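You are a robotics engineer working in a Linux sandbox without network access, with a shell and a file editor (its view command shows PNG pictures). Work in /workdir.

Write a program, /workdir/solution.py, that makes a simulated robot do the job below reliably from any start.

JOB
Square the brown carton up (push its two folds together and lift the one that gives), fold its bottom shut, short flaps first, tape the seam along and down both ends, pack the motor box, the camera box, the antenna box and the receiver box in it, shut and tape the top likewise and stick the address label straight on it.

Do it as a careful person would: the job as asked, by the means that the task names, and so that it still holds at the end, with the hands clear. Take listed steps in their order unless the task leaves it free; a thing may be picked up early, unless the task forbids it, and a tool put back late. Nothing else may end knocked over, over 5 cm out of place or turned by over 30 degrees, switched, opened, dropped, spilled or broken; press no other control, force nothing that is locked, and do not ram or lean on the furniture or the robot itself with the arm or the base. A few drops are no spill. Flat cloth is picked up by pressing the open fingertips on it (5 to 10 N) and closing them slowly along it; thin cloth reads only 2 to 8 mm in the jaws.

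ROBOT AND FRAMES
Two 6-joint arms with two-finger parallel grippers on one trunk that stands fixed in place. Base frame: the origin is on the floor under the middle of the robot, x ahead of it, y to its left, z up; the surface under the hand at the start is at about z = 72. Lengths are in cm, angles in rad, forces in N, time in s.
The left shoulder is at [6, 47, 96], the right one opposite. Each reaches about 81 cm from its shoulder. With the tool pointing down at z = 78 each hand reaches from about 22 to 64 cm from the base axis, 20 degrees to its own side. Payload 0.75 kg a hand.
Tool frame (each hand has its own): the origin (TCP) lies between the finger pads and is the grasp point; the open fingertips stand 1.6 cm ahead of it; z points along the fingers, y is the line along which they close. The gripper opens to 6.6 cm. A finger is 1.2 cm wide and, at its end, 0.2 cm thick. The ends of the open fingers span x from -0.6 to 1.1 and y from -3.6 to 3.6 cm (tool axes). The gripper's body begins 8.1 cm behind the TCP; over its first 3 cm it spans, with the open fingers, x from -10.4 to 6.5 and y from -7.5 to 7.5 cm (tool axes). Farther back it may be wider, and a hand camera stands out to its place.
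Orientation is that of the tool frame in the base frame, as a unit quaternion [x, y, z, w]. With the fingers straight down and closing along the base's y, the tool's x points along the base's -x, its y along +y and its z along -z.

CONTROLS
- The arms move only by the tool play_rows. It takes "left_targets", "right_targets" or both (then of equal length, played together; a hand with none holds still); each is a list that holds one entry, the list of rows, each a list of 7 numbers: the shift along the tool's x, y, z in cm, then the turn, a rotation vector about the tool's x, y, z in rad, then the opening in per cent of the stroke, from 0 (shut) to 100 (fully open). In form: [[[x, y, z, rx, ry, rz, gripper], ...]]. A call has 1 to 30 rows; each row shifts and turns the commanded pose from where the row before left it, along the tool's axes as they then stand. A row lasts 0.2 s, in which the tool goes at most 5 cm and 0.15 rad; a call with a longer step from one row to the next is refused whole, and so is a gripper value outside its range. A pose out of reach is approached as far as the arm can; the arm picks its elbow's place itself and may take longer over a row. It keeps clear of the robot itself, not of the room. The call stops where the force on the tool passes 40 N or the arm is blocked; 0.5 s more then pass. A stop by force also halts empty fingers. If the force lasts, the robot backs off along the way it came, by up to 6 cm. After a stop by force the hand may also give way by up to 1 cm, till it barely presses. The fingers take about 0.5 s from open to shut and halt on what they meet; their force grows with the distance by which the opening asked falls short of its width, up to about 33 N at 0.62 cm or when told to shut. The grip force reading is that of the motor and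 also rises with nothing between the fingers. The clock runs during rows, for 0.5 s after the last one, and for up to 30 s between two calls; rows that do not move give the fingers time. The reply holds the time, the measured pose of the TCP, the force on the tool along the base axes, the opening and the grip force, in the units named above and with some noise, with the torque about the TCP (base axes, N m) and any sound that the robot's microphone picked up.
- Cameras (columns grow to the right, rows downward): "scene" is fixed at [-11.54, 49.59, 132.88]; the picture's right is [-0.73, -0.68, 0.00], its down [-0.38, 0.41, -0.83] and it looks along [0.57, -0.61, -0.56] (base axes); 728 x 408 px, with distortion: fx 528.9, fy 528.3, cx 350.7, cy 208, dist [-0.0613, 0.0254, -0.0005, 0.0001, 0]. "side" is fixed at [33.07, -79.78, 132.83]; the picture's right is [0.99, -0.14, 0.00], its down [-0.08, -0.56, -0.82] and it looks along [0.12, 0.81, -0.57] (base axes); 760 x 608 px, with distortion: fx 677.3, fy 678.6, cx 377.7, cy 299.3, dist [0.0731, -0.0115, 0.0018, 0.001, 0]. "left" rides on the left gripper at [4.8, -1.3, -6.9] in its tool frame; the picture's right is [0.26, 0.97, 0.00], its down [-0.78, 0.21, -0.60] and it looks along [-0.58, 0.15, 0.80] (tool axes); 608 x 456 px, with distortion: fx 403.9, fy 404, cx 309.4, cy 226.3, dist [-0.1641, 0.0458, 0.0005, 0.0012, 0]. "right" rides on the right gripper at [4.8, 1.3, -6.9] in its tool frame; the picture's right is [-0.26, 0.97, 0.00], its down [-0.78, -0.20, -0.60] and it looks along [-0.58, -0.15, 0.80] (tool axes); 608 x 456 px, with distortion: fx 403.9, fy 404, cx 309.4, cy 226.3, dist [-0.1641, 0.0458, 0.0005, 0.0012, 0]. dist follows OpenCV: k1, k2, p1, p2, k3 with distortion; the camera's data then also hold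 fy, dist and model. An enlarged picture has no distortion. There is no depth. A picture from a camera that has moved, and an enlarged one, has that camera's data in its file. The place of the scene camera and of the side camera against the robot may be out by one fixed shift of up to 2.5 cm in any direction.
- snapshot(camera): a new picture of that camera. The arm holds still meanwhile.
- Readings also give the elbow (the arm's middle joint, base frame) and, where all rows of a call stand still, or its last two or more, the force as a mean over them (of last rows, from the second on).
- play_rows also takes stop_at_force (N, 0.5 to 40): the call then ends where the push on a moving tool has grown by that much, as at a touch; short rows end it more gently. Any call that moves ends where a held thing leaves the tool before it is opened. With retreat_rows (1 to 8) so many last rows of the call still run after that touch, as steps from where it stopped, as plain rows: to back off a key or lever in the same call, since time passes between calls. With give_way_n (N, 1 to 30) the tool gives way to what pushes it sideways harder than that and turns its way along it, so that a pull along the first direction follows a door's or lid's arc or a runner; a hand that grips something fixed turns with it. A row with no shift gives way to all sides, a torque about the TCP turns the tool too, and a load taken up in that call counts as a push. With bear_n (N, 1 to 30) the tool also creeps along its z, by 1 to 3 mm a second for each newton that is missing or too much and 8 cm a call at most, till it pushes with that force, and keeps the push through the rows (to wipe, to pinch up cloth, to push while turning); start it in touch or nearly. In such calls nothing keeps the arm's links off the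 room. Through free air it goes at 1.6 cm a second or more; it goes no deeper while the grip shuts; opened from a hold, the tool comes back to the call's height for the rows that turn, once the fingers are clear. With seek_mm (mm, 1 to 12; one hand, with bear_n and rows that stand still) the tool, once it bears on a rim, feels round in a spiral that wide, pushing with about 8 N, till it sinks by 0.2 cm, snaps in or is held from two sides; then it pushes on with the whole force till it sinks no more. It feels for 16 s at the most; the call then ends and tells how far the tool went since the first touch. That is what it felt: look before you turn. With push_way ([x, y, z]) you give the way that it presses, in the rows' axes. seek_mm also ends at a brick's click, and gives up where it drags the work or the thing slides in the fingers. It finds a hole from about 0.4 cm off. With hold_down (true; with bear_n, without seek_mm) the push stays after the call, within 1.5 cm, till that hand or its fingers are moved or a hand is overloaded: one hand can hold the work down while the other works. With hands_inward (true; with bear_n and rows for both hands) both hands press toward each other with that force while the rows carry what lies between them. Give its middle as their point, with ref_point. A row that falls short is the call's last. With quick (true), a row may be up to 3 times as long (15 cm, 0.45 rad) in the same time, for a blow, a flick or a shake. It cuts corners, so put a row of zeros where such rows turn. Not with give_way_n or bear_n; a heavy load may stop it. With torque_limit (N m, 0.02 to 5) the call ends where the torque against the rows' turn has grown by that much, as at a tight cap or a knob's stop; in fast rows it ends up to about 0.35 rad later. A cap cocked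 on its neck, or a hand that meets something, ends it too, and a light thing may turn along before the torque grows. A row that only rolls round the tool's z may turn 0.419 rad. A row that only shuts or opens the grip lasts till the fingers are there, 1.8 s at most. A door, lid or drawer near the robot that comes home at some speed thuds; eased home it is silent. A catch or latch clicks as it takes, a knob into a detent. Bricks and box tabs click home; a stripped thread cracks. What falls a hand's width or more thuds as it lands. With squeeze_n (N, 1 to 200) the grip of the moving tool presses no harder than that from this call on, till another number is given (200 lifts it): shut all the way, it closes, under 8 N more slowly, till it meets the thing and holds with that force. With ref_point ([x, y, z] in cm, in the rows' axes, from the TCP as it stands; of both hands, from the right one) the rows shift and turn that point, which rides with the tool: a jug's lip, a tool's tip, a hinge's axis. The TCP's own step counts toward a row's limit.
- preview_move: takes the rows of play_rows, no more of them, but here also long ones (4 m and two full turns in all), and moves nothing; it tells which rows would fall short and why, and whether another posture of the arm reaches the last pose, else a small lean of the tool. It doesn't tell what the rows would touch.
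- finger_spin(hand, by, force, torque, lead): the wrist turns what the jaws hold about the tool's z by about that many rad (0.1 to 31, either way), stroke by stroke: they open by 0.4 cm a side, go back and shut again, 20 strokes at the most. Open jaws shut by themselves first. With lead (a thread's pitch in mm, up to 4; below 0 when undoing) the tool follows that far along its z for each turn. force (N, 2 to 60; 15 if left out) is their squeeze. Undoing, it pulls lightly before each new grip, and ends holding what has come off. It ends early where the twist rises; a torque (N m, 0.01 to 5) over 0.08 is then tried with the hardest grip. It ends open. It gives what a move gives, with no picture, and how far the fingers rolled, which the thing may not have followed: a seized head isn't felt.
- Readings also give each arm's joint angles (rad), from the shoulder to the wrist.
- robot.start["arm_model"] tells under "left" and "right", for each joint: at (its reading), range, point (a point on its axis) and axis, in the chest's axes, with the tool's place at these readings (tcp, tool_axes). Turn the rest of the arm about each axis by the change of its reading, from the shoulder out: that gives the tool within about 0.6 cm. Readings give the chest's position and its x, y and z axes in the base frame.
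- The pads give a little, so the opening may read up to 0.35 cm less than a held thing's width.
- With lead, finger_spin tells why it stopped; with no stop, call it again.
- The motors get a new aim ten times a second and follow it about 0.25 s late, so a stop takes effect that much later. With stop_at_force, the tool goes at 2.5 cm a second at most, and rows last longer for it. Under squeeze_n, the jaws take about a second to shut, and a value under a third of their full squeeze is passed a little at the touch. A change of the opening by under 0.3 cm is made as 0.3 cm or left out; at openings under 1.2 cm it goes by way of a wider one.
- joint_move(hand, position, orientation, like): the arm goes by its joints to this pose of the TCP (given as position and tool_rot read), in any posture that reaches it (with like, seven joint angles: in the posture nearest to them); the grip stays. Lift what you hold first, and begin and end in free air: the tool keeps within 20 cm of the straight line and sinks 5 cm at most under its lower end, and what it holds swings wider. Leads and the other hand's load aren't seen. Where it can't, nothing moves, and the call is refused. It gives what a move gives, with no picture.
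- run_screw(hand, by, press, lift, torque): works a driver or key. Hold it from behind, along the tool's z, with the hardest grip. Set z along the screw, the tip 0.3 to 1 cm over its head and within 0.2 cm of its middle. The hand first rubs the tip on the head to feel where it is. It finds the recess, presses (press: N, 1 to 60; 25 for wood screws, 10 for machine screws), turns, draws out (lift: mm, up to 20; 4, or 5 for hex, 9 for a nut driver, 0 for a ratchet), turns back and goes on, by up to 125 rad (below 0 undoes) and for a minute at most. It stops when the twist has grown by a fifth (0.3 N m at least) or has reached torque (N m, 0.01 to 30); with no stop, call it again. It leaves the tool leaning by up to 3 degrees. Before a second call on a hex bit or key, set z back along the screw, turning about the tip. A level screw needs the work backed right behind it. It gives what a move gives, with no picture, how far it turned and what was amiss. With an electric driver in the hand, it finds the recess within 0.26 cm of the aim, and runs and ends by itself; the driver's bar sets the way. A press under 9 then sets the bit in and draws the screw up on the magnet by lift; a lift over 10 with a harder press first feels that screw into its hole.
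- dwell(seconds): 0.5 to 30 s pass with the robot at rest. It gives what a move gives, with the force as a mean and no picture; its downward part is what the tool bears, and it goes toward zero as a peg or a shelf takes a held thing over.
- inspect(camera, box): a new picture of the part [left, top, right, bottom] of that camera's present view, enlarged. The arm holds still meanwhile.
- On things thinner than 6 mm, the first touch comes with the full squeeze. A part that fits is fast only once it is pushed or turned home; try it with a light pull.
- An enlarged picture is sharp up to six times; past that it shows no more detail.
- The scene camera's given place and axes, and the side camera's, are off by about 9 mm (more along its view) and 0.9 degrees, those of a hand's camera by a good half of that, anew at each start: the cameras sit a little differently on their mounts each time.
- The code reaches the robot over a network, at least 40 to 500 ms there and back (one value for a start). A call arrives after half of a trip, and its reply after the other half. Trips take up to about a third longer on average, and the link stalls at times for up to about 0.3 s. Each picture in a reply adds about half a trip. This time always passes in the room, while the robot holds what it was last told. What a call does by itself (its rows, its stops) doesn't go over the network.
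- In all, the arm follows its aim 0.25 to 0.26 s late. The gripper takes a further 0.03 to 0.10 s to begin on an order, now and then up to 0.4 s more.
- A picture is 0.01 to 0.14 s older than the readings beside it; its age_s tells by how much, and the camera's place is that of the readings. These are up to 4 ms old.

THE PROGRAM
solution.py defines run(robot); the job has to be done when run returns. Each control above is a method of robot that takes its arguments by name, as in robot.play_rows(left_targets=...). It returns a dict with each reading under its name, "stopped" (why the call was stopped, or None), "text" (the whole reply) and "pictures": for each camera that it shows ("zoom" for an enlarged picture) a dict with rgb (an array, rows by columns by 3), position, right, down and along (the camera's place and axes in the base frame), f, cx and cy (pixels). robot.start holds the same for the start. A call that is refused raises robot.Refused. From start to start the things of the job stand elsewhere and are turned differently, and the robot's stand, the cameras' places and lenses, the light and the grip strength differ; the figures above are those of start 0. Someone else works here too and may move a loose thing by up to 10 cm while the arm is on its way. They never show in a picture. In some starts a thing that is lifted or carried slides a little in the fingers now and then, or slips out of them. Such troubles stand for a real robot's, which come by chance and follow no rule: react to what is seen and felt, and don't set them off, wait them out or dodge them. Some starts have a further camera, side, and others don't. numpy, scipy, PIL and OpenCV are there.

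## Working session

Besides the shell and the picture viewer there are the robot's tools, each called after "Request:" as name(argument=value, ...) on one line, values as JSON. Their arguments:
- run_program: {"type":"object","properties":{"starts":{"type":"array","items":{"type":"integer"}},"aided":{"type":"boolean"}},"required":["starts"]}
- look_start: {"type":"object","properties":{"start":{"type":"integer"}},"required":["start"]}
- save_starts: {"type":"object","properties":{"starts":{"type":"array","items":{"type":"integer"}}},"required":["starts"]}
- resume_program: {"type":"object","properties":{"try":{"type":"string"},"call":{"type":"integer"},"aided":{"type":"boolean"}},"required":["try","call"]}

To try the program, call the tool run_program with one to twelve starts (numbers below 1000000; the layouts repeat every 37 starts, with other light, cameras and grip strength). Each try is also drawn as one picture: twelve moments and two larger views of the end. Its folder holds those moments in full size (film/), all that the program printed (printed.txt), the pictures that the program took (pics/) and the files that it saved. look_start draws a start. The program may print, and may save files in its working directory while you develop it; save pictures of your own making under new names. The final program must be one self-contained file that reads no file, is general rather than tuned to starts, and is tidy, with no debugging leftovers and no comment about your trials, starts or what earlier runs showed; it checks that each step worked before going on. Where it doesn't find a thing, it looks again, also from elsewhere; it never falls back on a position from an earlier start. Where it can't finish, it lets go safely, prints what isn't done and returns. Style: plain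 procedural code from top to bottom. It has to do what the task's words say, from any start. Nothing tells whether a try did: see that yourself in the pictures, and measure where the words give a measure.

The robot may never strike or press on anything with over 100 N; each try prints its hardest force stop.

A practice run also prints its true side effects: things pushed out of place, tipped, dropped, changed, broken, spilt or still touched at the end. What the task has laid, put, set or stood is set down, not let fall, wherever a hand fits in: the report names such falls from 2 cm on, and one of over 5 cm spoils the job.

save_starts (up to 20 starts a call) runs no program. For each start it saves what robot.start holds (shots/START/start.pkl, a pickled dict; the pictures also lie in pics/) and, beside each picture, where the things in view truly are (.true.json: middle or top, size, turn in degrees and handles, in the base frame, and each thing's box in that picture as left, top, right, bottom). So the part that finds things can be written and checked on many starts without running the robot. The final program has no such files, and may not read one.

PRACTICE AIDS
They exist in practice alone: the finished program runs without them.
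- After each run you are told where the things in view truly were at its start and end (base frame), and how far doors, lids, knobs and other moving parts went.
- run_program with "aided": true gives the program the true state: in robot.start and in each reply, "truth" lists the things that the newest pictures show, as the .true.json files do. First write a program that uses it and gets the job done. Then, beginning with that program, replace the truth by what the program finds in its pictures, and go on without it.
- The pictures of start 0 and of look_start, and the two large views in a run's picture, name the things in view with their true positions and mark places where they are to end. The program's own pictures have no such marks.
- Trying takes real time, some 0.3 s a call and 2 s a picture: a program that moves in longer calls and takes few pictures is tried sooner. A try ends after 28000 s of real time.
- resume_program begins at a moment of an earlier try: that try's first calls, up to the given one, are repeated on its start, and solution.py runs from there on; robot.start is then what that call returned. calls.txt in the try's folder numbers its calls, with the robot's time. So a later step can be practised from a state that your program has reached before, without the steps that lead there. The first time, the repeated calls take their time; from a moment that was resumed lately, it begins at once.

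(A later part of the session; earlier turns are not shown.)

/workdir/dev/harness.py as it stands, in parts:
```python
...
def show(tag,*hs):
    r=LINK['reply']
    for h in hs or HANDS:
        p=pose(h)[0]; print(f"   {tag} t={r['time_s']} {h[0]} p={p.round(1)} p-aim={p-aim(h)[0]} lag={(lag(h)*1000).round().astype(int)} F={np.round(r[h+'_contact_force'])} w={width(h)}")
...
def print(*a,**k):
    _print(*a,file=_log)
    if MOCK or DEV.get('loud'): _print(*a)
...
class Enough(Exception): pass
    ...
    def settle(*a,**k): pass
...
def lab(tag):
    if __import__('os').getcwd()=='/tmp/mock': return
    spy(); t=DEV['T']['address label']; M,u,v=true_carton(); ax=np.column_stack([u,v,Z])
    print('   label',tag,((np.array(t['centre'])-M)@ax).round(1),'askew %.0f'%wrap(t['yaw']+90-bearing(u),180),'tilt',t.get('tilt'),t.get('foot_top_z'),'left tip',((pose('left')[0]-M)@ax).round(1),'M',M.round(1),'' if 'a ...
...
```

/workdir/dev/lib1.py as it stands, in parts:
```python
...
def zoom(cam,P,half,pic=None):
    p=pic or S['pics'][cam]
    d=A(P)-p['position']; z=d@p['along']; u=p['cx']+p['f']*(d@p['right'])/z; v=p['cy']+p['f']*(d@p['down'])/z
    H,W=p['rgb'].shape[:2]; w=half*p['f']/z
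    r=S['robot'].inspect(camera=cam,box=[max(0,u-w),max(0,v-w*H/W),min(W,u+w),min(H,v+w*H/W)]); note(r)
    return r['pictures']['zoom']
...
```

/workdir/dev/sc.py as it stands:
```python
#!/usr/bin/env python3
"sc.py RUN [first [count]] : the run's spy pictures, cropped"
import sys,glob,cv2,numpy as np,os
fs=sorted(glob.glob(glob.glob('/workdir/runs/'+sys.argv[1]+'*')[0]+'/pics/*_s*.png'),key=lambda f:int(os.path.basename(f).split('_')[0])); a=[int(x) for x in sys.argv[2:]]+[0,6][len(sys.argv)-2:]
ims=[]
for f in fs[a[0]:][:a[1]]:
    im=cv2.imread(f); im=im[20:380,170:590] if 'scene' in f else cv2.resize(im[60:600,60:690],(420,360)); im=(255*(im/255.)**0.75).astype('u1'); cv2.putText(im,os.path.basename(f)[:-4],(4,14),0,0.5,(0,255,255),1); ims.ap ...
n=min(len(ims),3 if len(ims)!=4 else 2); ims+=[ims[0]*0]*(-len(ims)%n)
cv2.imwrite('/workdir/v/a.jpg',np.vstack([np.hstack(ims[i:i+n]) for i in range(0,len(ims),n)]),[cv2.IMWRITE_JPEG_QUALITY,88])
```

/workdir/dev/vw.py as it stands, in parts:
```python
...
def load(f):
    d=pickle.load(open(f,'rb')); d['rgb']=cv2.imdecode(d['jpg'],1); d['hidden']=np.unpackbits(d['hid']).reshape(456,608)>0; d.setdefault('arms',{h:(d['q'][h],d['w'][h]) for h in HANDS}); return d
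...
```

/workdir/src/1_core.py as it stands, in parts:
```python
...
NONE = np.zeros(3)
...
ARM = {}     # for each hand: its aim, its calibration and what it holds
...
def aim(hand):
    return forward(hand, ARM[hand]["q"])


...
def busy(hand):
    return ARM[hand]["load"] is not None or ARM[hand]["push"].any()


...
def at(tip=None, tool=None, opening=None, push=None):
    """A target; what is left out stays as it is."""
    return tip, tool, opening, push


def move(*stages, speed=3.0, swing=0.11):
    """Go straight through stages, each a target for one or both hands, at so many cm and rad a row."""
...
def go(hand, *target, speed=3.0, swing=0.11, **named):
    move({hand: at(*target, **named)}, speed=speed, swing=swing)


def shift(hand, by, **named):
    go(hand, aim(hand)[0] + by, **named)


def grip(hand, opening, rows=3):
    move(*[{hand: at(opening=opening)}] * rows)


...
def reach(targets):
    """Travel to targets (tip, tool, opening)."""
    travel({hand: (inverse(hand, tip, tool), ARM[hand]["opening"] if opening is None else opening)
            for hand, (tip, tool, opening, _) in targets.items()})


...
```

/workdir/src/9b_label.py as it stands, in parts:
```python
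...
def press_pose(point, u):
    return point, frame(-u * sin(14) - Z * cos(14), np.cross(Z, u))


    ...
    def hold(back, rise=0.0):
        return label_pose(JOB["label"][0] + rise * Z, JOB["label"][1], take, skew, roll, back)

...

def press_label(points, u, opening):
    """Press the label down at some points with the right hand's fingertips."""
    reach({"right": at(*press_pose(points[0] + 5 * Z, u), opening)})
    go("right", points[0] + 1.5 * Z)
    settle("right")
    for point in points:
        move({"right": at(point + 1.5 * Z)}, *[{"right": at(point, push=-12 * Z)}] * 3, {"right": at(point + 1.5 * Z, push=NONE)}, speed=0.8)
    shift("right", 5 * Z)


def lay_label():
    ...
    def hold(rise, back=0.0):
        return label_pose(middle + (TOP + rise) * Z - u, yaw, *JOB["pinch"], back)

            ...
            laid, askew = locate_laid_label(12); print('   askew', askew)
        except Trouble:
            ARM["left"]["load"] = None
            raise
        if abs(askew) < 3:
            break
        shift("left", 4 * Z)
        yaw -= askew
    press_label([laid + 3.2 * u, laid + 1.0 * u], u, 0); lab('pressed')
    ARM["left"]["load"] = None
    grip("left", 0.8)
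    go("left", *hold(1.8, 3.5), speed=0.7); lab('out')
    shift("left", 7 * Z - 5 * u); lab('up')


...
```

```bash
cd /workdir && ls runs | head -20; df -h /workdir | tail -1; cat dev/m6.py | head -80; python3 - <<'E'
import json,glob
for f in sorted(glob.glob('shots/0/pics/*scene.true.json')):
    for t in json.load(open(f))['things']:
        print({k:v for k,v in t.items() if k!='box'})
E
```

```text
003_start0
004_start0
005_start10
006_start18
007_start18
008_start18
009_start18
010_start18
011_start18
012_start18
013_start18
014_start18
015_start18
016_start18
017_start18
018_start18
019_start18
020_start18
021_start18
022_start18
/dev/vda        252G  3.2G   79G   4% /
def main(robot):
    restore(robot,'098_start0/ck_top.pkl')
    stick_label(); checkpoint('end')
{'name': 'brown carton', 'centre': [44.3, -10.8, 72.2], 'size': [22.0, 10.1, 0.4], 'yaw': -108.0, 'tilt': 0, 'foot_top_z': [72.0, 72.3]}
{'name': 'motor box', 'centre': [37.4, 23.9, 74.0], 'size': [5.2, 5.2, 4.0], 'yaw': 157.0, 'tilt': 0, 'foot_top_z': [72.0, 76.0]}
{'name': 'brown carton inside', 'top': [40.1, -9.4, 79.8], 'size': [20.8, 13.8], 'yaw': -108.0}
{'name': 'camera box', 'centre': [31.3, 6.9, 73.8], 'size': [5.6, 4.4, 3.6], 'yaw': 117.0, 'tilt': 0, 'foot_top_z': [72.0, 75.6]}
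{'name': 'antenna box', 'centre': [46.6, 22.0, 73.4], 'size': [9.2, 3.8, 2.8], 'yaw': -79.0, 'tilt': 0, 'foot_top_z': [72.0, 74.8]}
{'name': 'receiver box', 'centre': [41.0, 9.2, 73.2], 'size': [6.6, 4.4, 2.4], 'yaw': 88.0, 'tilt': 0, 'foot_top_z': [72.0, 74.4]}
{'name': 'address label', 'centre': [56.1, 13.2, 79.5], 'size': [6.0, 9.0, 0.0], 'yaw': -66.0, 'tilt': 0, 'foot_top_z': [79.4, 79.6]}
{'name': 'label feeder', 'centre': [59.6, 14.8, 75.7], 'size': [12.0, 11.8, 7.5], 'yaw': -66.0, 'tilt': 0, 'foot_top_z': [72.0, 79.5]}
{'name': 'brown carton left bottom flap', 'centre': [37.3, -4.9, 72.8], 'handles': [[33.8, -6.2, 72.9]], 'moves': 'turns', 'axis': [-0.31, -0.95, 0.03], 'pivot': [41.0, -6.0, 72.8], 'now': 0.0, 'shut_open': [90.0, 0.0]}
{'name': 'brown carton back bottom flap', 'centre': [31.3, -22.4, 73.1], 'handles': [[27.4, -24.8, 73.1]], 'moves': 'turns', 'axis': [-0.31, -0.95, 0.0], 'pivot': [34.9, -23.5, 73.1], 'now': 0.0, 'shut_open': [90.0, 0.0]}
{'name': 'brown carton front bottom flap', 'centre': [35.9, -8.1, 72.2], 'handles': [[34.2, -3.8, 72.2]], 'moves': 'turns', 'axis': [0.31, 0.95, 0.0], 'pivot': [39.5, -9.3, 72.2], 'now': 0.0, 'shut_open': [90.0, 0.0]}
{'name': 'brown carton back wall', 'centre': [39.8, -25.1, 73.1], 'moves': 'turns', 'axis': [-0.95, 0.31, 0.0], 'pivot': [36.4, -35.5, 72.9], 'now': 178.0, 'shut_open': [90.0, 0.0]}
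{'name': 'brown carton right bottom flap', 'centre': [30.6, -25.8, 72.4], 'handles': [[28.5, -22.6, 72.4]], 'moves': 'turns', 'axis': [0.31, 0.95, -0.03], 'pivot': [34.2, -27.0, 72.4], 'now': -0.0, 'shut_open': [90.0, 0.0]}
{'name': 'brown carton left wall', 'centre': [45.4, -7.5, 72.8], 'moves': 'turns', 'axis': [-0.95, 0.31, 0.0], 'pivot': [43.1, -14.6, 72.9], 'now': 2.0, 'shut_open': [90.0, 0.0]}
{'name': 'brown carton right wall', 'centre': [38.7, -28.4, 72.4], 'moves': 'turns', 'axis': [-0.95, 0.31, 0.0], 'pivot': [41.0, -21.3, 72.3], 'now': 2.0, 'shut_open': [90.0, 0.0]}
{'name': 'brown carton back top flap', 'centre': [48.2, -27.8, 73.1], 'handles': [[51.0, -28.7, 73.1]], 'moves': 'turns', 'axis': [0.31, 0.95, 0.0], 'pivot': [44.6, -26.6, 73.1], 'now': 0.0, 'shut_open': [90.0, 0.0]}
```

```bash
cd /workdir/dev && python3 sc.py 100 0 6 && RAW=1 python3 - <<'E'
import cv2,numpy as np
fs=['752_scene','757_scene','767_scene','770_scene','772_scene']
ims=[]
for f in fs:
    im=cv2.imread('/workdir/runs/100_start0/pics/'+f+'.png')[120:300,240:480]
    im=cv2.resize(im,None,fx=2.2,fy=2.2,interpolation=cv2.INTER_CUBIC); cv2.putText(im,f,(4,14),0,0.5,(0,255,255),1); ims.append(im)
im=cv2.imread('/workdir/runs/100_start0/pics/759_right.png'); ims.append(cv2.resize(im,ims[0].shape[1::-1]))
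cv2.imwrite('/workdir/v/a.jpg',np.vstack([np.hstack(ims[:3]),np.hstack(ims[3:])]))
E
```

```text
(no output)
```

View /workdir/v/a.jpg

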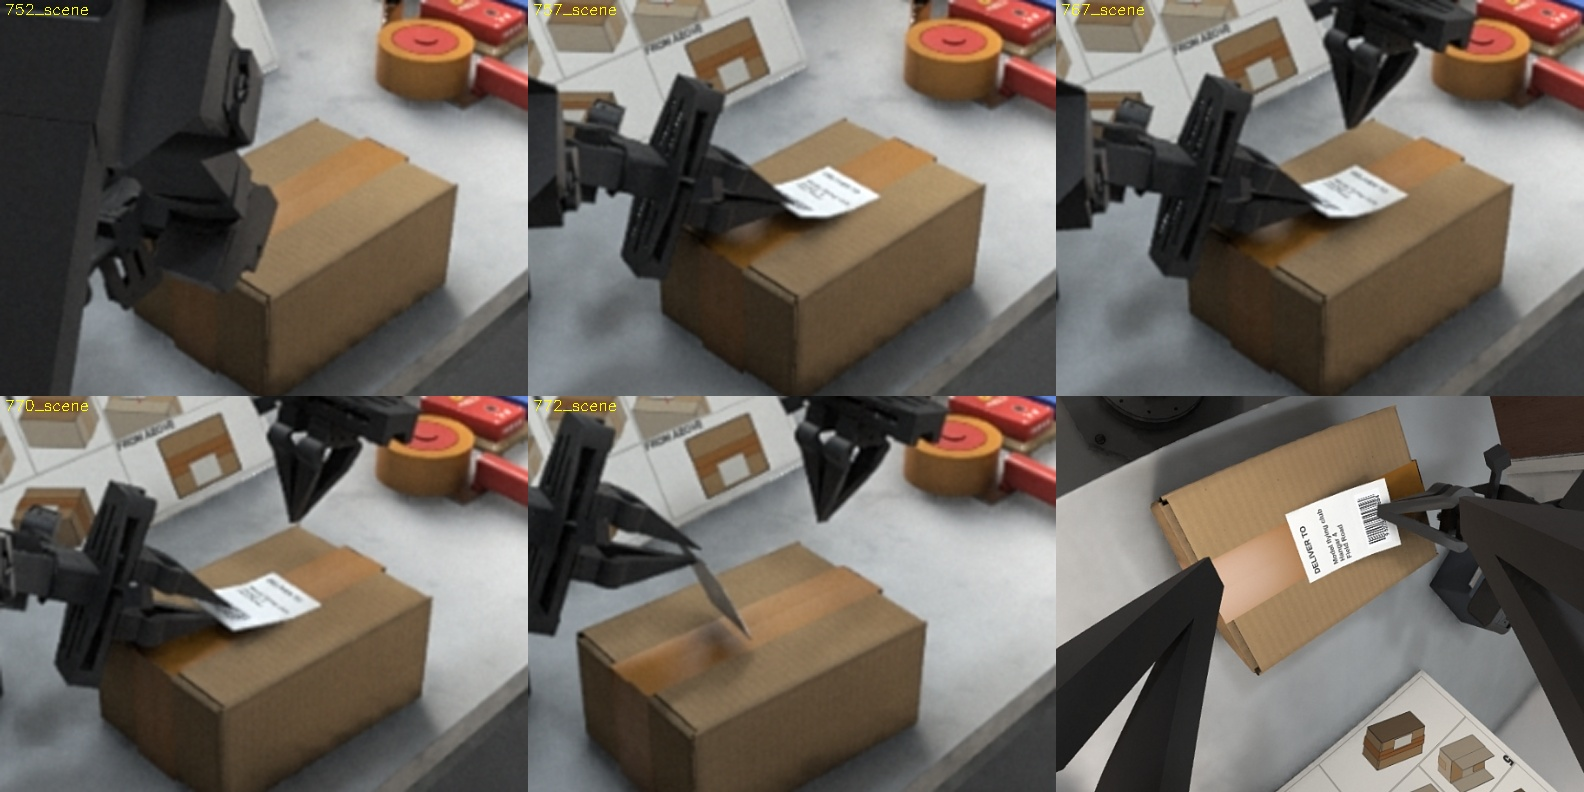

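```bash
cd /workdir && cp -r src bak/src_0630 && python3 - <<'E'
import re
p='src/9b_label.py'; s=open(p).read()
s=s.replace('''def press_label(points, u, opening):
    """Press the label down at some points with the right hand's fingertips."""
    reach({"right": at(*press_pose(points[0] + 5 * Z, u), opening)})
    go("right", points[0] + 1.5 * Z)
    settle("right")
    for point in points:
        move({"right": at(point + 1.5 * Z)}, *[{"right": at(point, push=-12 * Z)}] * 3, {"right": at(point + 1.5 * Z, push=NONE)}, speed=0.8)
    shift("right", 5 * Z)
''','''def press_label(points, u, opening):
    """Press the label down at some points with the right hand's fingertips, and stay on the last."""
    move({"right": at(push=NONE)}, {"right": at(aim("right")[0] + 2 * Z)}) if busy("right") else None
    reach({"right": at(*press_pose(points[0] + 4 * Z, u), opening)})
    go("right", points[0] + 1.5 * Z)
    settle("right")
    for point in points:
        hover = at(aim("right")[0] * (1, 1, 0) + (point[2] + 1.5) * Z, push=NONE)
        move({"right": hover}, {"right": at(point + 1.5 * Z)}, *[{"right": at(point, push=-15 * Z)}] * 3, speed=0.8); lab('press'); show('press')
''')
s=s.replace('''    press_label([laid + 3.2 * u, laid + 1.0 * u], u, 0); lab('pressed')
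    ARM["left"]["load"] = None
    grip("left", 0.8)
    go("left", *hold(1.8, 3.5), speed=0.7); lab('out')
    shift("left", 7 * Z - 5 * u); lab('up')
''','''    press_label([laid + 3.2 * u, laid + 0.6 * u], u, 0); lab('pressed')
    ARM["left"]["load"] = None
    grip("left", 0.8); lab('open'); show('open')
    for b in (1,2,3,4.5):
        go("left", *hold(1.6, b), speed=0.5); lab('out'); show('out')
    shift("left", 7 * Z - 5 * u); lab('up')
    go("right", aim("right")[0] + 5 * Z, push=NONE); lab('free')
''')
open(p,'w').write(s)
E
LOUD=1 dev/r 098_start0/ck_lay_label1.pkl smooth_label1
```

```text
06:23:01
```

Request:
resume_program(try="098_start0", call=653, aided=true)

```text
start 0: the program ran to its end; ended at 1145 s after 42 calls; force stops 0; side effects: none; picture: runs/101_start0/film.png
truly, at the start (base frame, cm): brown carton middle [44.3, -10.8, 72.2], turned -108.0 degrees; motor box middle [37.4, 23.9, 74.0], turned 157.0 degrees; brown carton inside top [40.1, -9.4, 79.8], turned -108.0 degrees; camera box middle [31.3, 6.9, 73.8], turned 117.0 degrees; antenna box middle [46.6, 22.0, 73.4], turned -79.0 degrees; receiver box middle [41.0, 9.2, 73.2], turned 88.0 degrees; address label middle [56.1, 13.2, 79.5], turned -66.0 degrees; label feeder middle [59.6, 14.8, 75.7], turned -66.0 degrees; brown carton left bottom flap middle [37.3, -4.9, 72.8], turned to 0.0 degrees (shut 90.0, open 0.0); brown carton back bottom flap middle [31.3, -22.4, 73.1], turned to 0.0 degrees (shut 90.0, open 0.0); brown carton front bottom flap middle [35.9, -8.1, 72.2], turned to 0.0 degrees (shut 90.0, open 0.0); brown carton back wall middle [39.8, -25.1, 73.1], turned to 178.0 degrees (shut 90.0, open 0.0); brown carton right bottom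 flap middle [30.6, -25.8, 72.4], turned to -0.0 degrees (shut 90.0, open 0.0); brown carton left wall middle [45.4, -7.5, 72.8], turned to 2.0 degrees (shut 90.0, open 0.0); brown carton right wall middle [38.7, -28.4, 72.4], turned to 2.0 degrees (shut 90.0, open 0.0); brown carton back top flap middle [48.2, -27.8, 73.1], turned to 0.0 degrees (shut 90.0, open 0.0)
truly, at the end (base frame, cm): brown carton middle [47.2, -9.9, 77.2], turned -92.0 degrees; address label middle [39.8, -8.8, 82.5], turned 177.0 degrees; brown carton back top flap middle [35.7, -9.7, 82.3], turned to 90.5 degrees (shut 90.0, open 0.0); brown carton front top flap middle [43.4, -9.8, 82.3], turned to 90.6 degrees (shut 90.0, open 0.0); brown carton right top flap middle [39.2, -17.1, 81.7], turned to 93.0 degrees (shut 90.0, open 0.0); brown carton left top flap middle [39.9, -2.4, 81.5], turned to 95.8 degrees (shut 90.0, open 0.0); brown carton back wall middle [31.8, -9.5, 77.2], turned to 91.0 degrees (shut 90.0, open 0.0); brown carton left wall middle [40.0, 1.4, 77.2], turned to 89.0 degrees (shut 90.0, open 0.0); brown carton right wall middle [39.1, -20.9, 77.2], turned to 89.0 degrees (shut 90.0, open 0.0); label feeder middle [59.6, 14.8, 75.7], turned -66.0 degrees; carton leaflet middle [78.4, -20.1, 85.3], turned -90.0 degrees
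truly, parts that move: brown carton left bottom flap turns from 90 (shut) to 0 (open) degrees: 0 at the start, 0 to 0 on the way, 0 at the end; brown carton back bottom flap turns from 90 (shut) to 0 (open) degrees: 0 at the start, 0 to 90 on the way, 90 at the end; brown carton front bottom flap turns from 90 (shut) to 0 (open) degrees: 0 at the start, 0 to 0 on the way, 0 at the end; brown carton back wall turns from 90 (shut) to 0 (open) degrees: 178 at the start, 91 to 178 on the way, 91 at the end; brown carton right bottom flap turns from 90 (shut) to 0 (open) degrees: -0 at the start, -0 to -0 on the way, -0 at the end; brown carton left wall turns from 90 (shut) to 0 (open) degrees: 2 at the start, 2 to 89 on the way, 89 at the end; brown carton right wall turns from 90 (shut) to 0 (open) degrees: 2 at the start, 2 to 89 on the way, 89 at the end; brown carton back top flap turns from 90 (shut) to 0 (open) degrees: 0 at the start, 0 to 90.5 on the way, 90.5 at the end
.2  6.1] askew -1 tilt 9 [82.4, 84.3] left tip [-4.2 -0.1  6.4] M [39.6 -9.7 77.2] 
   press t=1134.4 l p=[39.6 -5.5 83.6] p-aim=[ 0.12 -0.01 -0.35] lag=[  1 -10  13   9  -1  -9] F=[-3.  5.  1.] w=0.03
   press t=1134.4 r p=[39.1 -9.1 82.6] p-aim=[-0.33 -0.19  0.1 ] lag=[ -5  10 -12   9  -2  -3] F=[-8. -9. 26.] w=0.0
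   label pressed [-0.7  0.2  6.1] askew -1 tilt 9 [82.4, 84.3] left tip [-4.2 -0.1  6.4] M [39.6 -9.7 77.2] 
   label open [-0.7  0.2  6. ] askew -1 tilt 4 [82.4, 83.9] left tip [-4.  -0.2  6.5] M [39.6 -9.6 77.2] 
   open t=1135.9 l p=[39.5 -5.6 83.7] p-aim=[ 0.06 -0.12 -0.25] lag=[ -1 -10  15   7  -1 -12] F=[-9.  8.  3.] w=0.84
   open t=1135.9 r p=[39.2 -9.  82.6] p-aim=[-0.27 -0.17  0.01] lag=[ -5   8 -12  10   2  -3] F=[-4. -6. 28.] w=0.0
   label out [-0.8  0.2  5.8] askew -1 tilt 4 [82.4, 83.5] left tip [-5.  -0.1  6.2] M [39.6 -9.6 77.2] 
   out t=1137.3 l p=[39.6 -4.6 83.4] p-aim=[-0.22  0.01 -0.74] lag=[ -2 -17  13  14  -7 -11] F=[ 15. -12. -10.] w=0.84
   out t=1137.3 r p=[39.2 -9.  82.6] p-aim=[-0.27 -0.17  0.01] lag=[ -5   8 -12  10   2  -3] F=[-5. -6. 27.] w=0.0
   label out [-0.8  0.2  5.8] askew -1 tilt 4 [82.4, 83.6] left tip [-5.9  0.4  6.3] M [39.6 -9.6 77.2] 
   out t=1138.4 l p=[40.2 -3.7 83.5] p-aim=[-0.1  -0.02 -0.66] lag=[ -2 -14  13  15  -1 -14] F=[ 13. -12.  -9.] w=0.84
   out t=1138.4 r p=[39.2 -9.  82.6] p-aim=[-0.27 -0.17  0.01] lag=[ -5   8 -12  10   2  -3] F=[-6. -6. 27.] w=0.0
   label out [-0.8  0.2  5.8] askew -1 tilt 4 [82.4, 83.7] left tip [-6.8  0.7  6.1] M [39.6 -9.6 77.2] 
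   out t=1139.7 l p=[40.5 -2.9 83.3] p-aim=[-0.15 -0.08 -0.8 ] lag=[ -4 -19  17  15  -2 -17] F=[ 13. -11.  -9.] w=0.84
   out t=1139.7 r p=[39.2 -9.  82.6] p-aim=[-0.3  -0.13  0.01] lag=[ -6   8 -12  10   2  -3] F=[-6. -6. 27.] w=0.0
   label out [-0.9  0.2  5.9] askew -1 tilt 4 [82.4, 83.7] left tip [-8.1  1.2  6.2] M [39.6 -9.6 77.2] 
   out t=1141.3 l p=[41.  -1.5 83.4] p-aim=[-0.25 -0.14 -0.76] lag=[ -5 -17  13  12  -1 -14] F=[ 14. -12.  -8.] w=0.84
   out t=1141.3 r p=[39.2 -9.  82.6] p-aim=[-0.3  -0.13  0.01] lag=[ -6   8 -12  10   2  -3] F=[-6. -6. 26.] w=0.0
   label up [-0.9  0.2  5.9] askew -1 tilt 4 [82.4, 83.7] left tip [-13.2   1.4  13.4] M [39.6 -9.6 77.2] 
   label free [-0.8  0.2  5.3] askew -1 tilt 0 [82.4, 82.5] left tip [-13.2   1.4  13.5] M [39.6 -9.6 77.2] 
   carton [47.2, -9.9, 77.2] -92.0 90 Bt=90.5 Ft=90.6 Lt=95.8 Rt=93
CHECKPOINT smooth_label1 call 695 t=1144.6 real=78
END lay_label1 t 1144.6 calls 695 real 78
```

```bash
cd /workdir && ls v | head -50; ls runs/003_start0/pics | head -30; ls runs/004_start0/pics | head
```

```text
a.jpg
m_scene0.jpg
m_scene1.jpg
m_side0.jpg
m_side1.jpg
000_left.json
000_left.png
000_right.json
000_right.png
000_scene.json
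000_scene.png
000_side.json
000_side.png
002_right.json
002_right.png
003_zoom.json
003_zoom.png
005_right.json
005_right.png
008_right.json
008_right.png
009_zoom.json
009_zoom.png
010_zoom.json
010_zoom.png
000_left.json
000_left.png
000_right.json
000_right.png
000_scene.json
000_scene.png
000_side.json
000_side.png
002_right.json
002_right.png
```

```bash
cd /workdir && python3 - <<'E'
import cv2,numpy as np,glob
fs=sorted(glob.glob('runs/003_start0/pics/*zoom.png'))
print(fs,[cv2.imread(f).shape for f in fs])
ims=[cv2.resize(cv2.imread(f),(760,570)) for f in fs[:4]]
ims+= [ims[0]*0]*(4-len(ims))
cv2.imwrite('v/a.jpg',np.vstack([np.hstack(ims[:2]),np.hstack(ims[2:])]))
E
```

```text
['runs/003_start0/pics/003_zoom.png', 'runs/003_start0/pics/009_zoom.png', 'runs/003_start0/pics/010_zoom.png'] [(454, 608, 3), (409, 728, 3), (607, 760, 3)]
```

View /workdir/v/a.jpg

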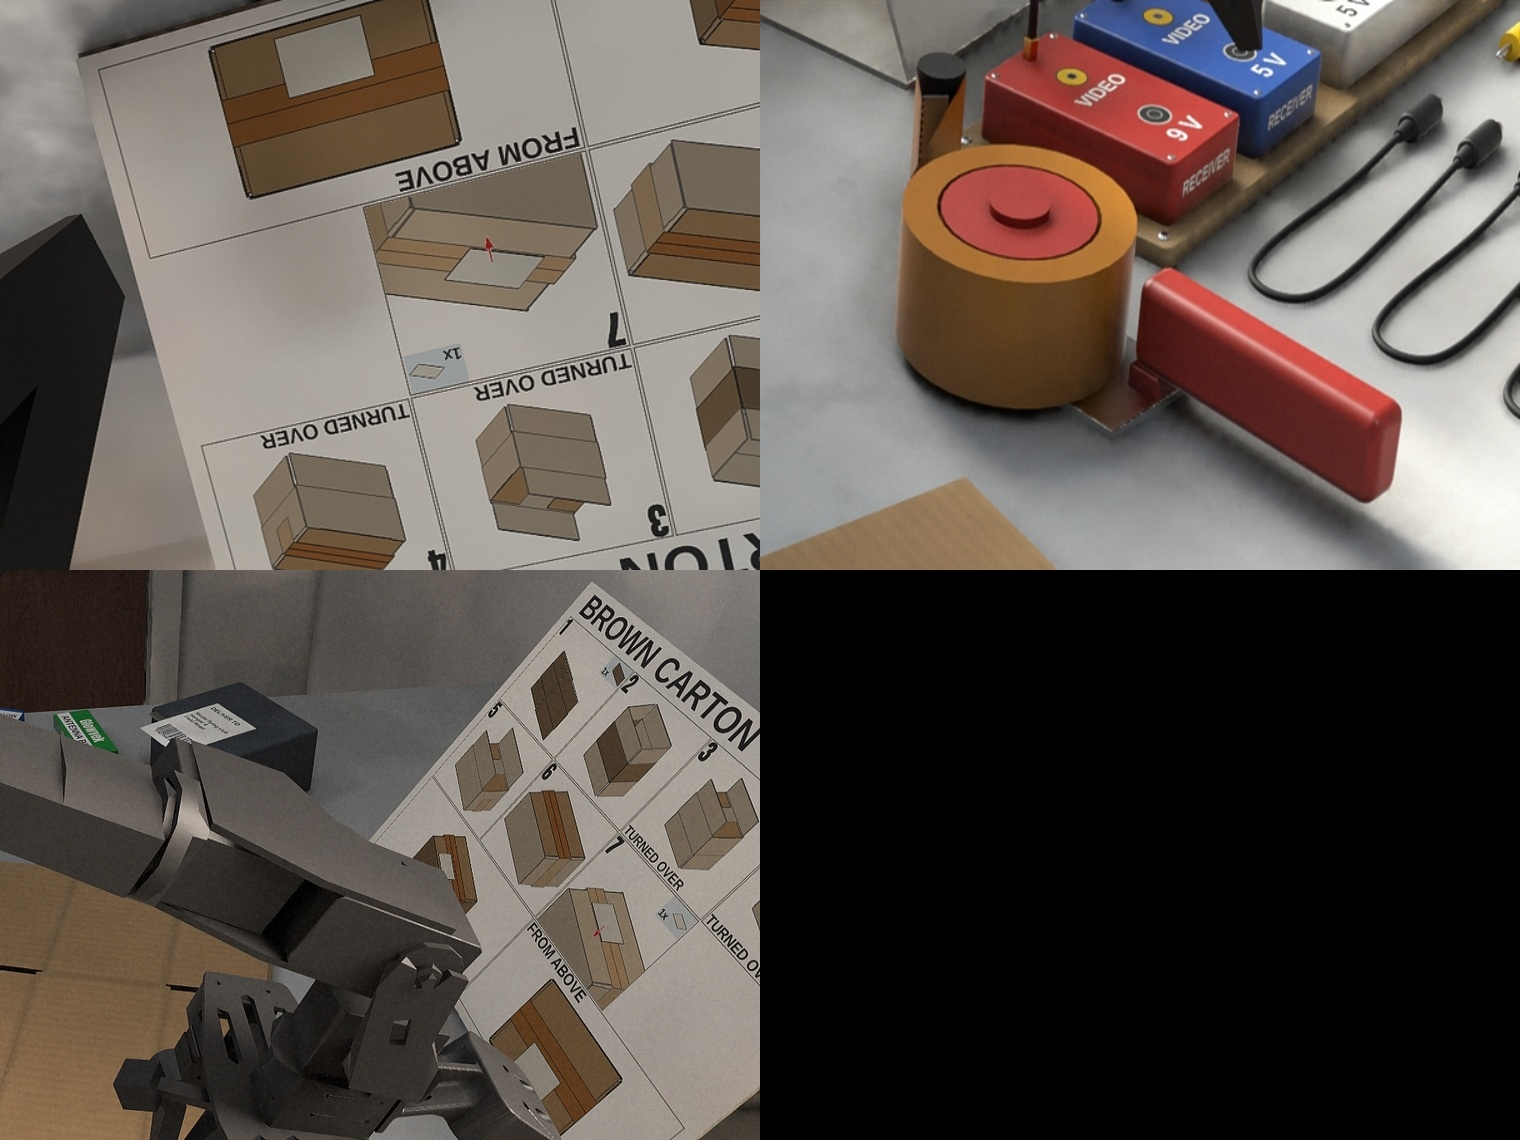

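```bash
cd /workdir && cat src/6_square.py src/7_turn.py
```

```text
# ---------------------------------------------------------------- squaring the carton up

PIVOT, SWING, FRONT_WALL = 11.0, 14.9, 7.6
OVERFOLD = 135


def locate_flat_carton():
    middle = JOB["flat carton"][0]
    locate("carton", lambda views, radius: find_flat_carton(views, middle, radius), HANDS, middle, 46)
    middle, yaw = JOB["flat carton"]
    x, y, _ = middle - FRONT_WALL * heading(yaw)
    JOB["carton"] = dict(x=x, y=y, yaw=yaw, lying=True, shear=2, **UNFOLDED)


def locate_carton(*free):
    """Look at the carton with the free hands; returns its middle and u."""
    middle, axes = carton_frame(JOB["carton"])
    line = None if JOB["carton"]["lying"] else axes[:, 0] * np.sign(-axes[1, 0])
    locate("carton", partial(find_carton, free), [hand for hand in HANDS if not busy(hand)], middle, 42, line)
    return carton_frame(JOB["carton"])[0], heading(JOB["carton"]["yaw"])


def carton_foot():
    """The point of the table under the carton's lowest wall or its bottom, and u."""
    return vec(JOB["carton"]["x"], JOB["carton"]["y"], TABLE), heading(JOB["carton"]["yaw"])


def stop_pose(foot, u, back=0.0):
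    """The left hand's shut fingertips at the left fold of the carton whose lower wall has its middle at `foot`."""
    return foot - (PIVOT + 0.2 + back) * u + 0.15 * Z, frame(u * sin(32) - Z * cos(32), -u)


def right_fold(foot, u, shear):
    return foot + (PIVOT + SWING * cos(shear)) * u + (CARD + SWING * sin(shear)) * Z


def lift_pose(foot, u, shear, back=0.0):
    """The right hand's fingertips side by side, their edges on the right fold."""
    return right_fold(foot, u, shear) + (0.4 + back) * u - 0.55 * Z, frame(-u * sin(24) - Z * cos(24), np.cross(u, Z))


def astride_pose(foot, u, shear, back=0.0, down=0.7):
    """The right hand astride the right fold: one finger on the wall below it and the other on the wall above."""
    tool = frame(-u * sin(28) - Z * cos(28), -u)
    return right_fold(foot, u, shear) + back * u - down * Z + 1.8 * tool[:, 1], tool


def clamp_pose(hand, point, u, roll, tilt, back=0.0):
    """Fingertips on an end wall, on the line through a point; at roll 0 the hand's back camera is up, at 90 away from the robot."""
    s, rolled = SIDE[hand], turn(u, -roll)
    return point + s * (LENGTH / 2 + 0.2 + back) * u, frame(-s * u * cos(tilt) - rolled @ Z * sin(tilt), -s * rolled @ np.cross(Z, u))


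def squaring_room(middle, yaw):
    """How much room the carton and the hands have to square it up at a place."""
    u = heading(yaw)
    foot = middle - FRONT_WALL * u
    folded = carton_faces(dict(x=foot[0], y=foot[1], yaw=yaw, lying=True, shear=OVERFOLD, **UNFOLDED))
    edges = np.linspace(folded, np.roll(folded, 1, axis=1), 9).reshape(-1, 3)
    rooms = [gap(edges, ("table", "carton")),
             clearance("left", [stop_pose(foot, u, 1.5), stop_pose(foot, u, -1)], 0, ("carton",)),
             clearance("right", [lift_pose(foot, u, shear, 1.5) for shear in (2, 20, 50, 88)], 2.4, ("carton",)),
             clearance("right", [astride_pose(foot, u, shear, 2) for shear in (25, 60, 100, OVERFOLD)], 3.6, ("carton",))]
    rooms += [clearance(hand, [clamp_pose(hand, foot + 9.3 * Z, u, 0, 10, back) for back in (0, 2.5)], OPEN, ("carton",)) for hand in HANDS]
    return min(rooms)


def pressing(hand, point, place):
    """The pose in which a hand's shut fingertips bear on a point of the flat carton when that lies at a place."""
    middle, yaw = place
    tip = middle + turn(Z, yaw) @ point
    outward = unit((tip - shoulder(hand)) * (1, 1, 0))
    lean = np.interp(norm(tip - shoulder(hand)), (57, 66), (0, 14))
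    return tip, frame(outward * sin(lean) - Z * cos(lean), np.cross(Z, outward))


def drag(points, places):
    """Slide the flat carton through places; `points` tells for one or both hands where they bear on it."""
    poses = [{hand: pressing(hand, point, place) for hand, point in points.items()} for place in places]
    travel({hand: (inverse(hand, *above(*poses[0][hand], 5)) if hand in points else REST, 0) for hand in HANDS})
    move({hand: at(tip + 1.2 * Z) for hand, (tip, _) in poses[0].items()})
    settle(*points, within=0.4)
    stages = [{hand: at(tip, push=-5 * Z) for hand, (tip, _) in poses[0].items()}] * 2
    for before, after in zip(poses, poses[1:]):
        stages.append({hand: at(tip, tool, push=3 * unit(tip - before[hand][0]) - 5 * Z) for hand, (tip, tool) in after.items()})
    move(*stages, speed=1.2)
    move({hand: at(push=NONE) for hand in points}, {hand: at(*above(*poses[-1][hand], 5)) for hand in points})


def place_flat_carton():
    """Slide the flat carton to where it lies across the robot with room all round."""
    goals = [(vec(x, y, TABLE), yaw) for x in (39.5, 37.5, 41.5) for y in range(-16, -35, -2) for yaw in (-90, -83, -97)]
    rooms = [min(squaring_room(*goal), 3) for goal in goals]
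    for _ in range(6):
        locate_flat_carton()
        middle, yaw = JOB["flat carton"]
        merits = [clear - 0.04 * norm(place - middle) - 0.15 * abs(place[0] - 39.5) - 0.04 * abs(turned + 90)
                  for clear, (place, turned) in zip(rooms, goals)]
        goal, turned = goals[np.argmax(merits)]
        if abs(yaw + 90) < 13 and 35.5 < middle[0] < 46 and squaring_room(middle, yaw) > min(1.5, max(rooms) - 0.7):
            return
        places = [(middle + (goal - middle) * k, yaw + (turned - yaw) * k) for k in np.linspace(0, 1, 7)]
        ways = []
        for point in (vec(-15, v, 0.8) for v in (0, -4.5, 4.5, -9, 9)):
            good = [tip[0] > 31 and clearance("left", [(tip, tool), above(tip, tool, 5)], 0, ("carton",)) > 1
                    for tip, tool in (pressing("left", point, place) for place in places)]
            ways.append(((good + [False]).index(False), point))
        count, point = max(ways, key=lambda way: way[0])
        if count >= 3:
            drag({"left": point, "right": vec(7, 0, 1.15)}, places[:count])
        else:
            toward = goal - middle if norm(goal - middle) > 3 else 4 * Y
            drag({"right": vec(1, 0, 1.15)}, [(middle + toward * k, yaw) for k in (0, 0.2, 1)])
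    raise Trouble("the flat carton does not slide to where there is room")


def open_carton():
    """Push the two folds together and lift the right one till the walls stand upright; returns whether it gave.

    It gives only when the fingertips bear on the cut edge of the card, so their height is taken from a touch on the table.
    """
    foot, u = carton_foot()
    starts = {"left": stop_pose(foot, u, 0.9), "right": lift_pose(foot, u, 2, 1.3)}
    reach({hand: at(*above(*start, 7), opening) for (hand, start), opening in zip(starts.items(), (0, 2.4))})
    move({hand: at(tip + 1.5 * Z) for hand, (tip, _) in starts.items()})
    settle(*HANDS)
    move({hand: at(tip - 0.45 * Z) for hand, (tip, _) in starts.items()}, speed=0.6)
    stop, start = (tip + (pose(hand)[0] - tip) * Z for hand, (tip, _) in starts.items())
    rise = 0.16
    for _ in range(4):
        move({"left": at(stop + 0.05 * Z, push=NONE), "right": at(start + rise * Z, push=NONE)}, {"right": at(start + rise * Z - 0.7 * u)})
        settle("right", within=0.06)
        move({"right": at(start + rise * Z - 3 * u)}, {"left": at(push=3 * u), "right": at(push=-3 * u)}, speed=0.6)
        error = (pose("right")[0] - start)[2] - 0.24
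        if abs(error) < 0.11:
            break
        rise -= 0.8 * error
    span = norm(pose("right")[0] - pose("left")[0])
    nose = pose("right")[0] - 0.6 * u - right_fold(foot, u, 2)

    def stages(shears, forces):
        tips = [right_fold(foot, u, shear) + nose for shear in shears]
        return [{"left": at(push=force * u), "right": at(tip, push=force * unit(stop - tip))} for tip, force in zip(tips, forces)]

    move(*stages((2, 6, 12, 18, 24, 32, 40), (10, 14, 15, 12, 9, 6, 4)), speed=0.7)
    gave = 1.1 < span - norm(pose("right")[0] - pose("left")[0]) < 3.6
    if gave:
        move(*stages(range(48, 89, 8), [4] * 6), *stages(range(80, 23, -8), [1] * 8), speed=1.3)
    else:
        move(*stages((30, 15, 4), (3, 3, 1)), speed=1.3)
    move({hand: at(aim(hand)[0] + 2.5 * SIDE[hand] * u + Z, push=NONE) for hand in HANDS})
    return gave


def raise_carton():
    """Push the half-open carton upright against the left hand and bear down on it with the right."""
    (foot, u), shear = carton_foot(), JOB["carton"]["shear"]
    reach({"left": at(*above(*stop_pose(foot, u, 1), 7), 0), "right": at(*above(*astride_pose(foot, u, shear, 2), 6), 3.6)})
    move({"left": at(stop_pose(foot, u, 0.7)[0] + 1.5 * Z), "right": at(*above(*astride_pose(foot, u, shear, 2), 1))})
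    settle(*HANDS)
    foot = foot - 0.5 * u
    move({"left": at(*stop_pose(foot, u, 0.2), push=-2 * Z), "right": at(*astride_pose(foot, u, shear, 2))}, speed=0.7)
    move(*[{"left": at(push=3 * u - 2 * Z), "right": at(*astride_pose(foot, u, angle, -0.3), push=-4 * u - 2 * Z)}
           for angle in np.linspace(shear, 88, 8)], speed=1.1)
    move({"left": at(push=NONE), "right": at(*astride_pose(foot, u, 88, -0.3, 0.9), push=-2 * u - 10 * Z)}, speed=0.6)
    shift("left", -8 * u + 14 * Z)
    set_carton(x=foot[0], y=foot[1], shear=88)


def overfold_carton():
    """Fold the carton over the other way, so that it springs back nearer to square."""
    if JOB["carton"]["shear"] < 70:
        raise_carton()
    else:
        (foot, u), shear = carton_foot(), JOB["carton"]["shear"]
        reach({"right": at(*above(*astride_pose(foot, u, shear, 1.5), 4), 3.6)})
        move({"right": at(*astride_pose(foot, u, shear, 0.6, 0))}, {"right": at(*astride_pose(foot, u, shear, 0.3, 0.5), push=-8 * Z)}, speed=0.8)
    (foot, u), shear = carton_foot(), JOB["carton"]["shear"]
    over = [at(*astride_pose(foot, u, angle, np.interp(angle, (88, 120), (0, 1)), 0.6), push=-np.interp(angle, (88, 120), (9, 4)) * Z)
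            for angle in np.linspace(shear + 3, OVERFOLD, 10)]
    back = [at(*astride_pose(foot, u, angle, 1.4 + (OVERFOLD - angle) / 30, 0.8 - (OVERFOLD - angle) / 40), push=NONE)
            for angle in range(OVERFOLD - 5, 84, -10)]
    move(*[{"right": target} for target in over + [at(push=-14 * Z)] + back + [at(back[-1][0] + 5 * u + 3 * Z)]], speed=1.4)
    set_carton(shear=85)


def open_up():
    for _ in range(5):
        place_flat_carton()
        if open_carton():
            return set_carton(shear=30)
    raise Trouble("the carton's fold does not give")


def square_up():
    for _ in range(9):
        locate_carton("shear")
        if JOB["carton"]["shear"] > 87:
            return
        overfold_carton()
    raise Trouble("the carton does not stay square")


# ---------------------------------------------------------------- turning the carton

def choose_bench():
    """The place of the table where the standing carton and both hands have the most room."""
    u, options = -Y, []
    swept = np.vstack([(15.5 * CIRCLE + Z * z) @ frame(u, Z).T + 17 * Z for z in (-11.6, -6, 0, 6, 11.6)] + [14 * CIRCLE + Z * z for z in (1, 7)])
    for foot in (vec(x, y, TABLE) for x in np.arange(37, 42) for y in range(-17, -7)):
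        rooms = [clearance(hand, [clamp_pose(hand, foot + rise * Z, u, roll, 0, back) for back in (0, 2.5)], OPEN, ("carton",))
                 for hand in HANDS for rise, roll in ((12.6, 90), (9.1, 75), (9, 255))]
        options.append((min(gap(foot + swept, ("table", "carton")), *rooms, 2.2) - 0.1 * abs(foot[0] - 39.5) - 0.05 * abs(foot[1] + 10), foot))
    JOB["bench"] = max(options, key=lambda option: option[0])[1]


def clamp(point, yaw, roll, tilt, back=0.0, force=0.0):
    u = heading(yaw)
    return {hand: at(*clamp_pose(hand, point, u, roll, tilt, back), push=-SIDE[hand] * force * u) for hand in HANDS}


def roll_carton(start, end, height, openings, force):
    """Clamp the carton between the hands, roll it over at a height and set it down; start and end are (point, yaw, roll, tilt)."""
    def part_way(k, z):
        point, *angles = (a + (b - a) * k for a, b in zip(start, end))
        return vec(*point[:2], z), *angles

    reach({hand: at(tip + 5 * Z, tool, openings[hand]) for hand, (tip, tool, _, _) in clamp(*start, 3).items()})
    move(clamp(*start, 2))
    settle(*HANDS)
    move(clamp(*start, 0.2), *[clamp(*start, 0.2, force)] * 3, speed=0.6)
    lifted = [clamp(*part_way(k, height), 0.2, force) for k in np.linspace(0, 1, int(abs(end[2] - start[2]) / 10) + 2)]
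    move(*lifted, clamp(*part_way(1, end[0][2] + 1.2), 0.2, force), speed=1.5, swing=0.09)
    move(*[clamp(*end, 0.2, force)] * 2, *[clamp(*end, 0.2)] * 2, clamp(*end, 1.5), speed=0.6)
    move(clamp(*end, 3), clamp(end[0] + 5 * Z, *end[1:], 3.5))


def stand_up():
    """Stand the carton on the bench with its bottom flaps up."""
    middle, _ = carton_frame(JOB["carton"])
    bench = JOB["bench"]
    roll_carton((middle + 0.8 * Z, JOB["carton"]["yaw"], 0, 10), (bench + vec(0.8, 0, 12.6), -90, 90, 0), 89, dict(left=0, right=OPEN), 5)
    set_carton(x=bench[0], y=bench[1], yaw=-90, lying=False, shear=90)


def corner_hold(hand, point, yaw, skew, tilt, back, force, lead):
    """A hand astride one of two opposite upright edges; `yaw` is the seam's way to the left and `skew`, 1 or -1, picks the diagonal."""
    s, corner, bisector = SIDE[hand], turn(Z, yaw) @ vec(LENGTH, skew * BREADTH, 0) / 2, yaw + 45 * skew
    facing = (bisector + 95) / 2
    inward = s * heading(facing)
    tip = point - s * (corner - 2 * heading(2 * bisector - facing)) - (0.4 + back) * inward
    return at(tip, frame(inward * cos(tilt) - Z * sin(tilt), np.cross(Z, inward)), 4, s * force * turn(Z, -lead) @ unit(corner))


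def twist_carton(by, force):
    """Slide the standing carton to the bench while turning it by as much of an angle as one hold allows."""
    middle, yaw, bench = carton_frame(JOB["carton"])[0], JOB["carton"]["yaw"], JOB["bench"]
    holds = []
    for skew in (1, -1):
        diagonal = 102 + wrap(yaw + 34.6 * skew - 102, 180)
        if 44 < diagonal < 160:
            holds.append((np.clip(by, 48 - diagonal, 158 - diagonal), diagonal - 34.6 * skew, skew))
    step, start, skew = min(holds, key=lambda hold: abs(by - hold[0]))
    shares = np.linspace(0, 1, 12)

    def hold(hand, tilts, k, back=0.0, force=0.0, rise=0.0):
        point = middle + (3 + rise) * Z + k * (bench - middle) * (1, 1, 0)
        return corner_hold(hand, point, start + k * step, skew, np.interp(k, (0, 1), tilts), back, force, np.clip(k * step, -12, 12))

    def merit(hand, tilts):
        poses = [hold(hand, tilts, *place)[:2] for place in [(0, 4, 0, 5), (0, 3), *zip(shares), (1, 3), (1, 4, 0, 5)]]
        if clearance(hand, poses, 4, ("carton",)) < 0.5:
            return -9
        return min(0.25, *[ease(hand, inverse(hand, *target)) for target in poses]) - 0.001 * abs(tilts[0] - tilts[1]) - 0.001 * tilts[0]

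    tilts = {hand: max(itertools.product((30, 40, 50, 60), repeat=2), key=partial(merit, hand)) for hand in HANDS}

    def stage(*place):
        return {hand: hold(hand, tilts[hand], *place) for hand in HANDS}

    reach(stage(0, 4, 0, 5))
    move(stage(0, 2.5))
    settle(*HANDS, within=0.3)
    move(stage(0), *[stage(0, 0, force)] * 2, speed=0.7)
    move(*[stage(k, 0, force) for k in shares], speed=1.4)
    move(stage(1)); twlog('eased', start + step)
    move(stage(1, 3), speed=1.4)
    move(stage(1, 4, 0, 5))
    set_carton(x=bench[0], y=bench[1], yaw=yaw + step)


def centre_carton(*free):
    """Look at the standing carton, and bring it to the bench with u to the right if it is not there; returns its middle and u."""
    for _ in range(7):
        middle, u = locate_carton(*free)
        off = wrap(-90 - JOB["carton"]["yaw"] - 30) + 30
        bench, force = JOB["bench"], 9 if JOB["carton"]["under"] else 5
        if abs(off) < 7 and norm((middle - bench)[:2]) < 1.8:
            return middle, u
        twist_carton(off, force)
    raise Trouble("the carton does not turn into place")


def swap_ends():
    """Name the carton's ends the other way round, so that centring it turns it half round."""
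    carton = JOB["carton"]
    set_carton(yaw=carton["yaw"] - 180, **{flap: carton[other] for flap, other in zip(FLAPS, FLAPS[2:] + FLAPS[:2])})


def turn_over():
    """Turn the carton from its taped bottom up to its open top up."""
    middle, _ = centre_carton()
    bench = JOB["bench"]
    roll_carton((middle - 3.5 * Z, JOB["carton"]["yaw"], 75, 0), (bench + 9 * Z, -90, 255, 0), 92, dict(left=OPEN, right=OPEN), 7)
    set_carton(x=bench[0], y=bench[1], yaw=-90, **{**UNFOLDED, "under": 90})
```

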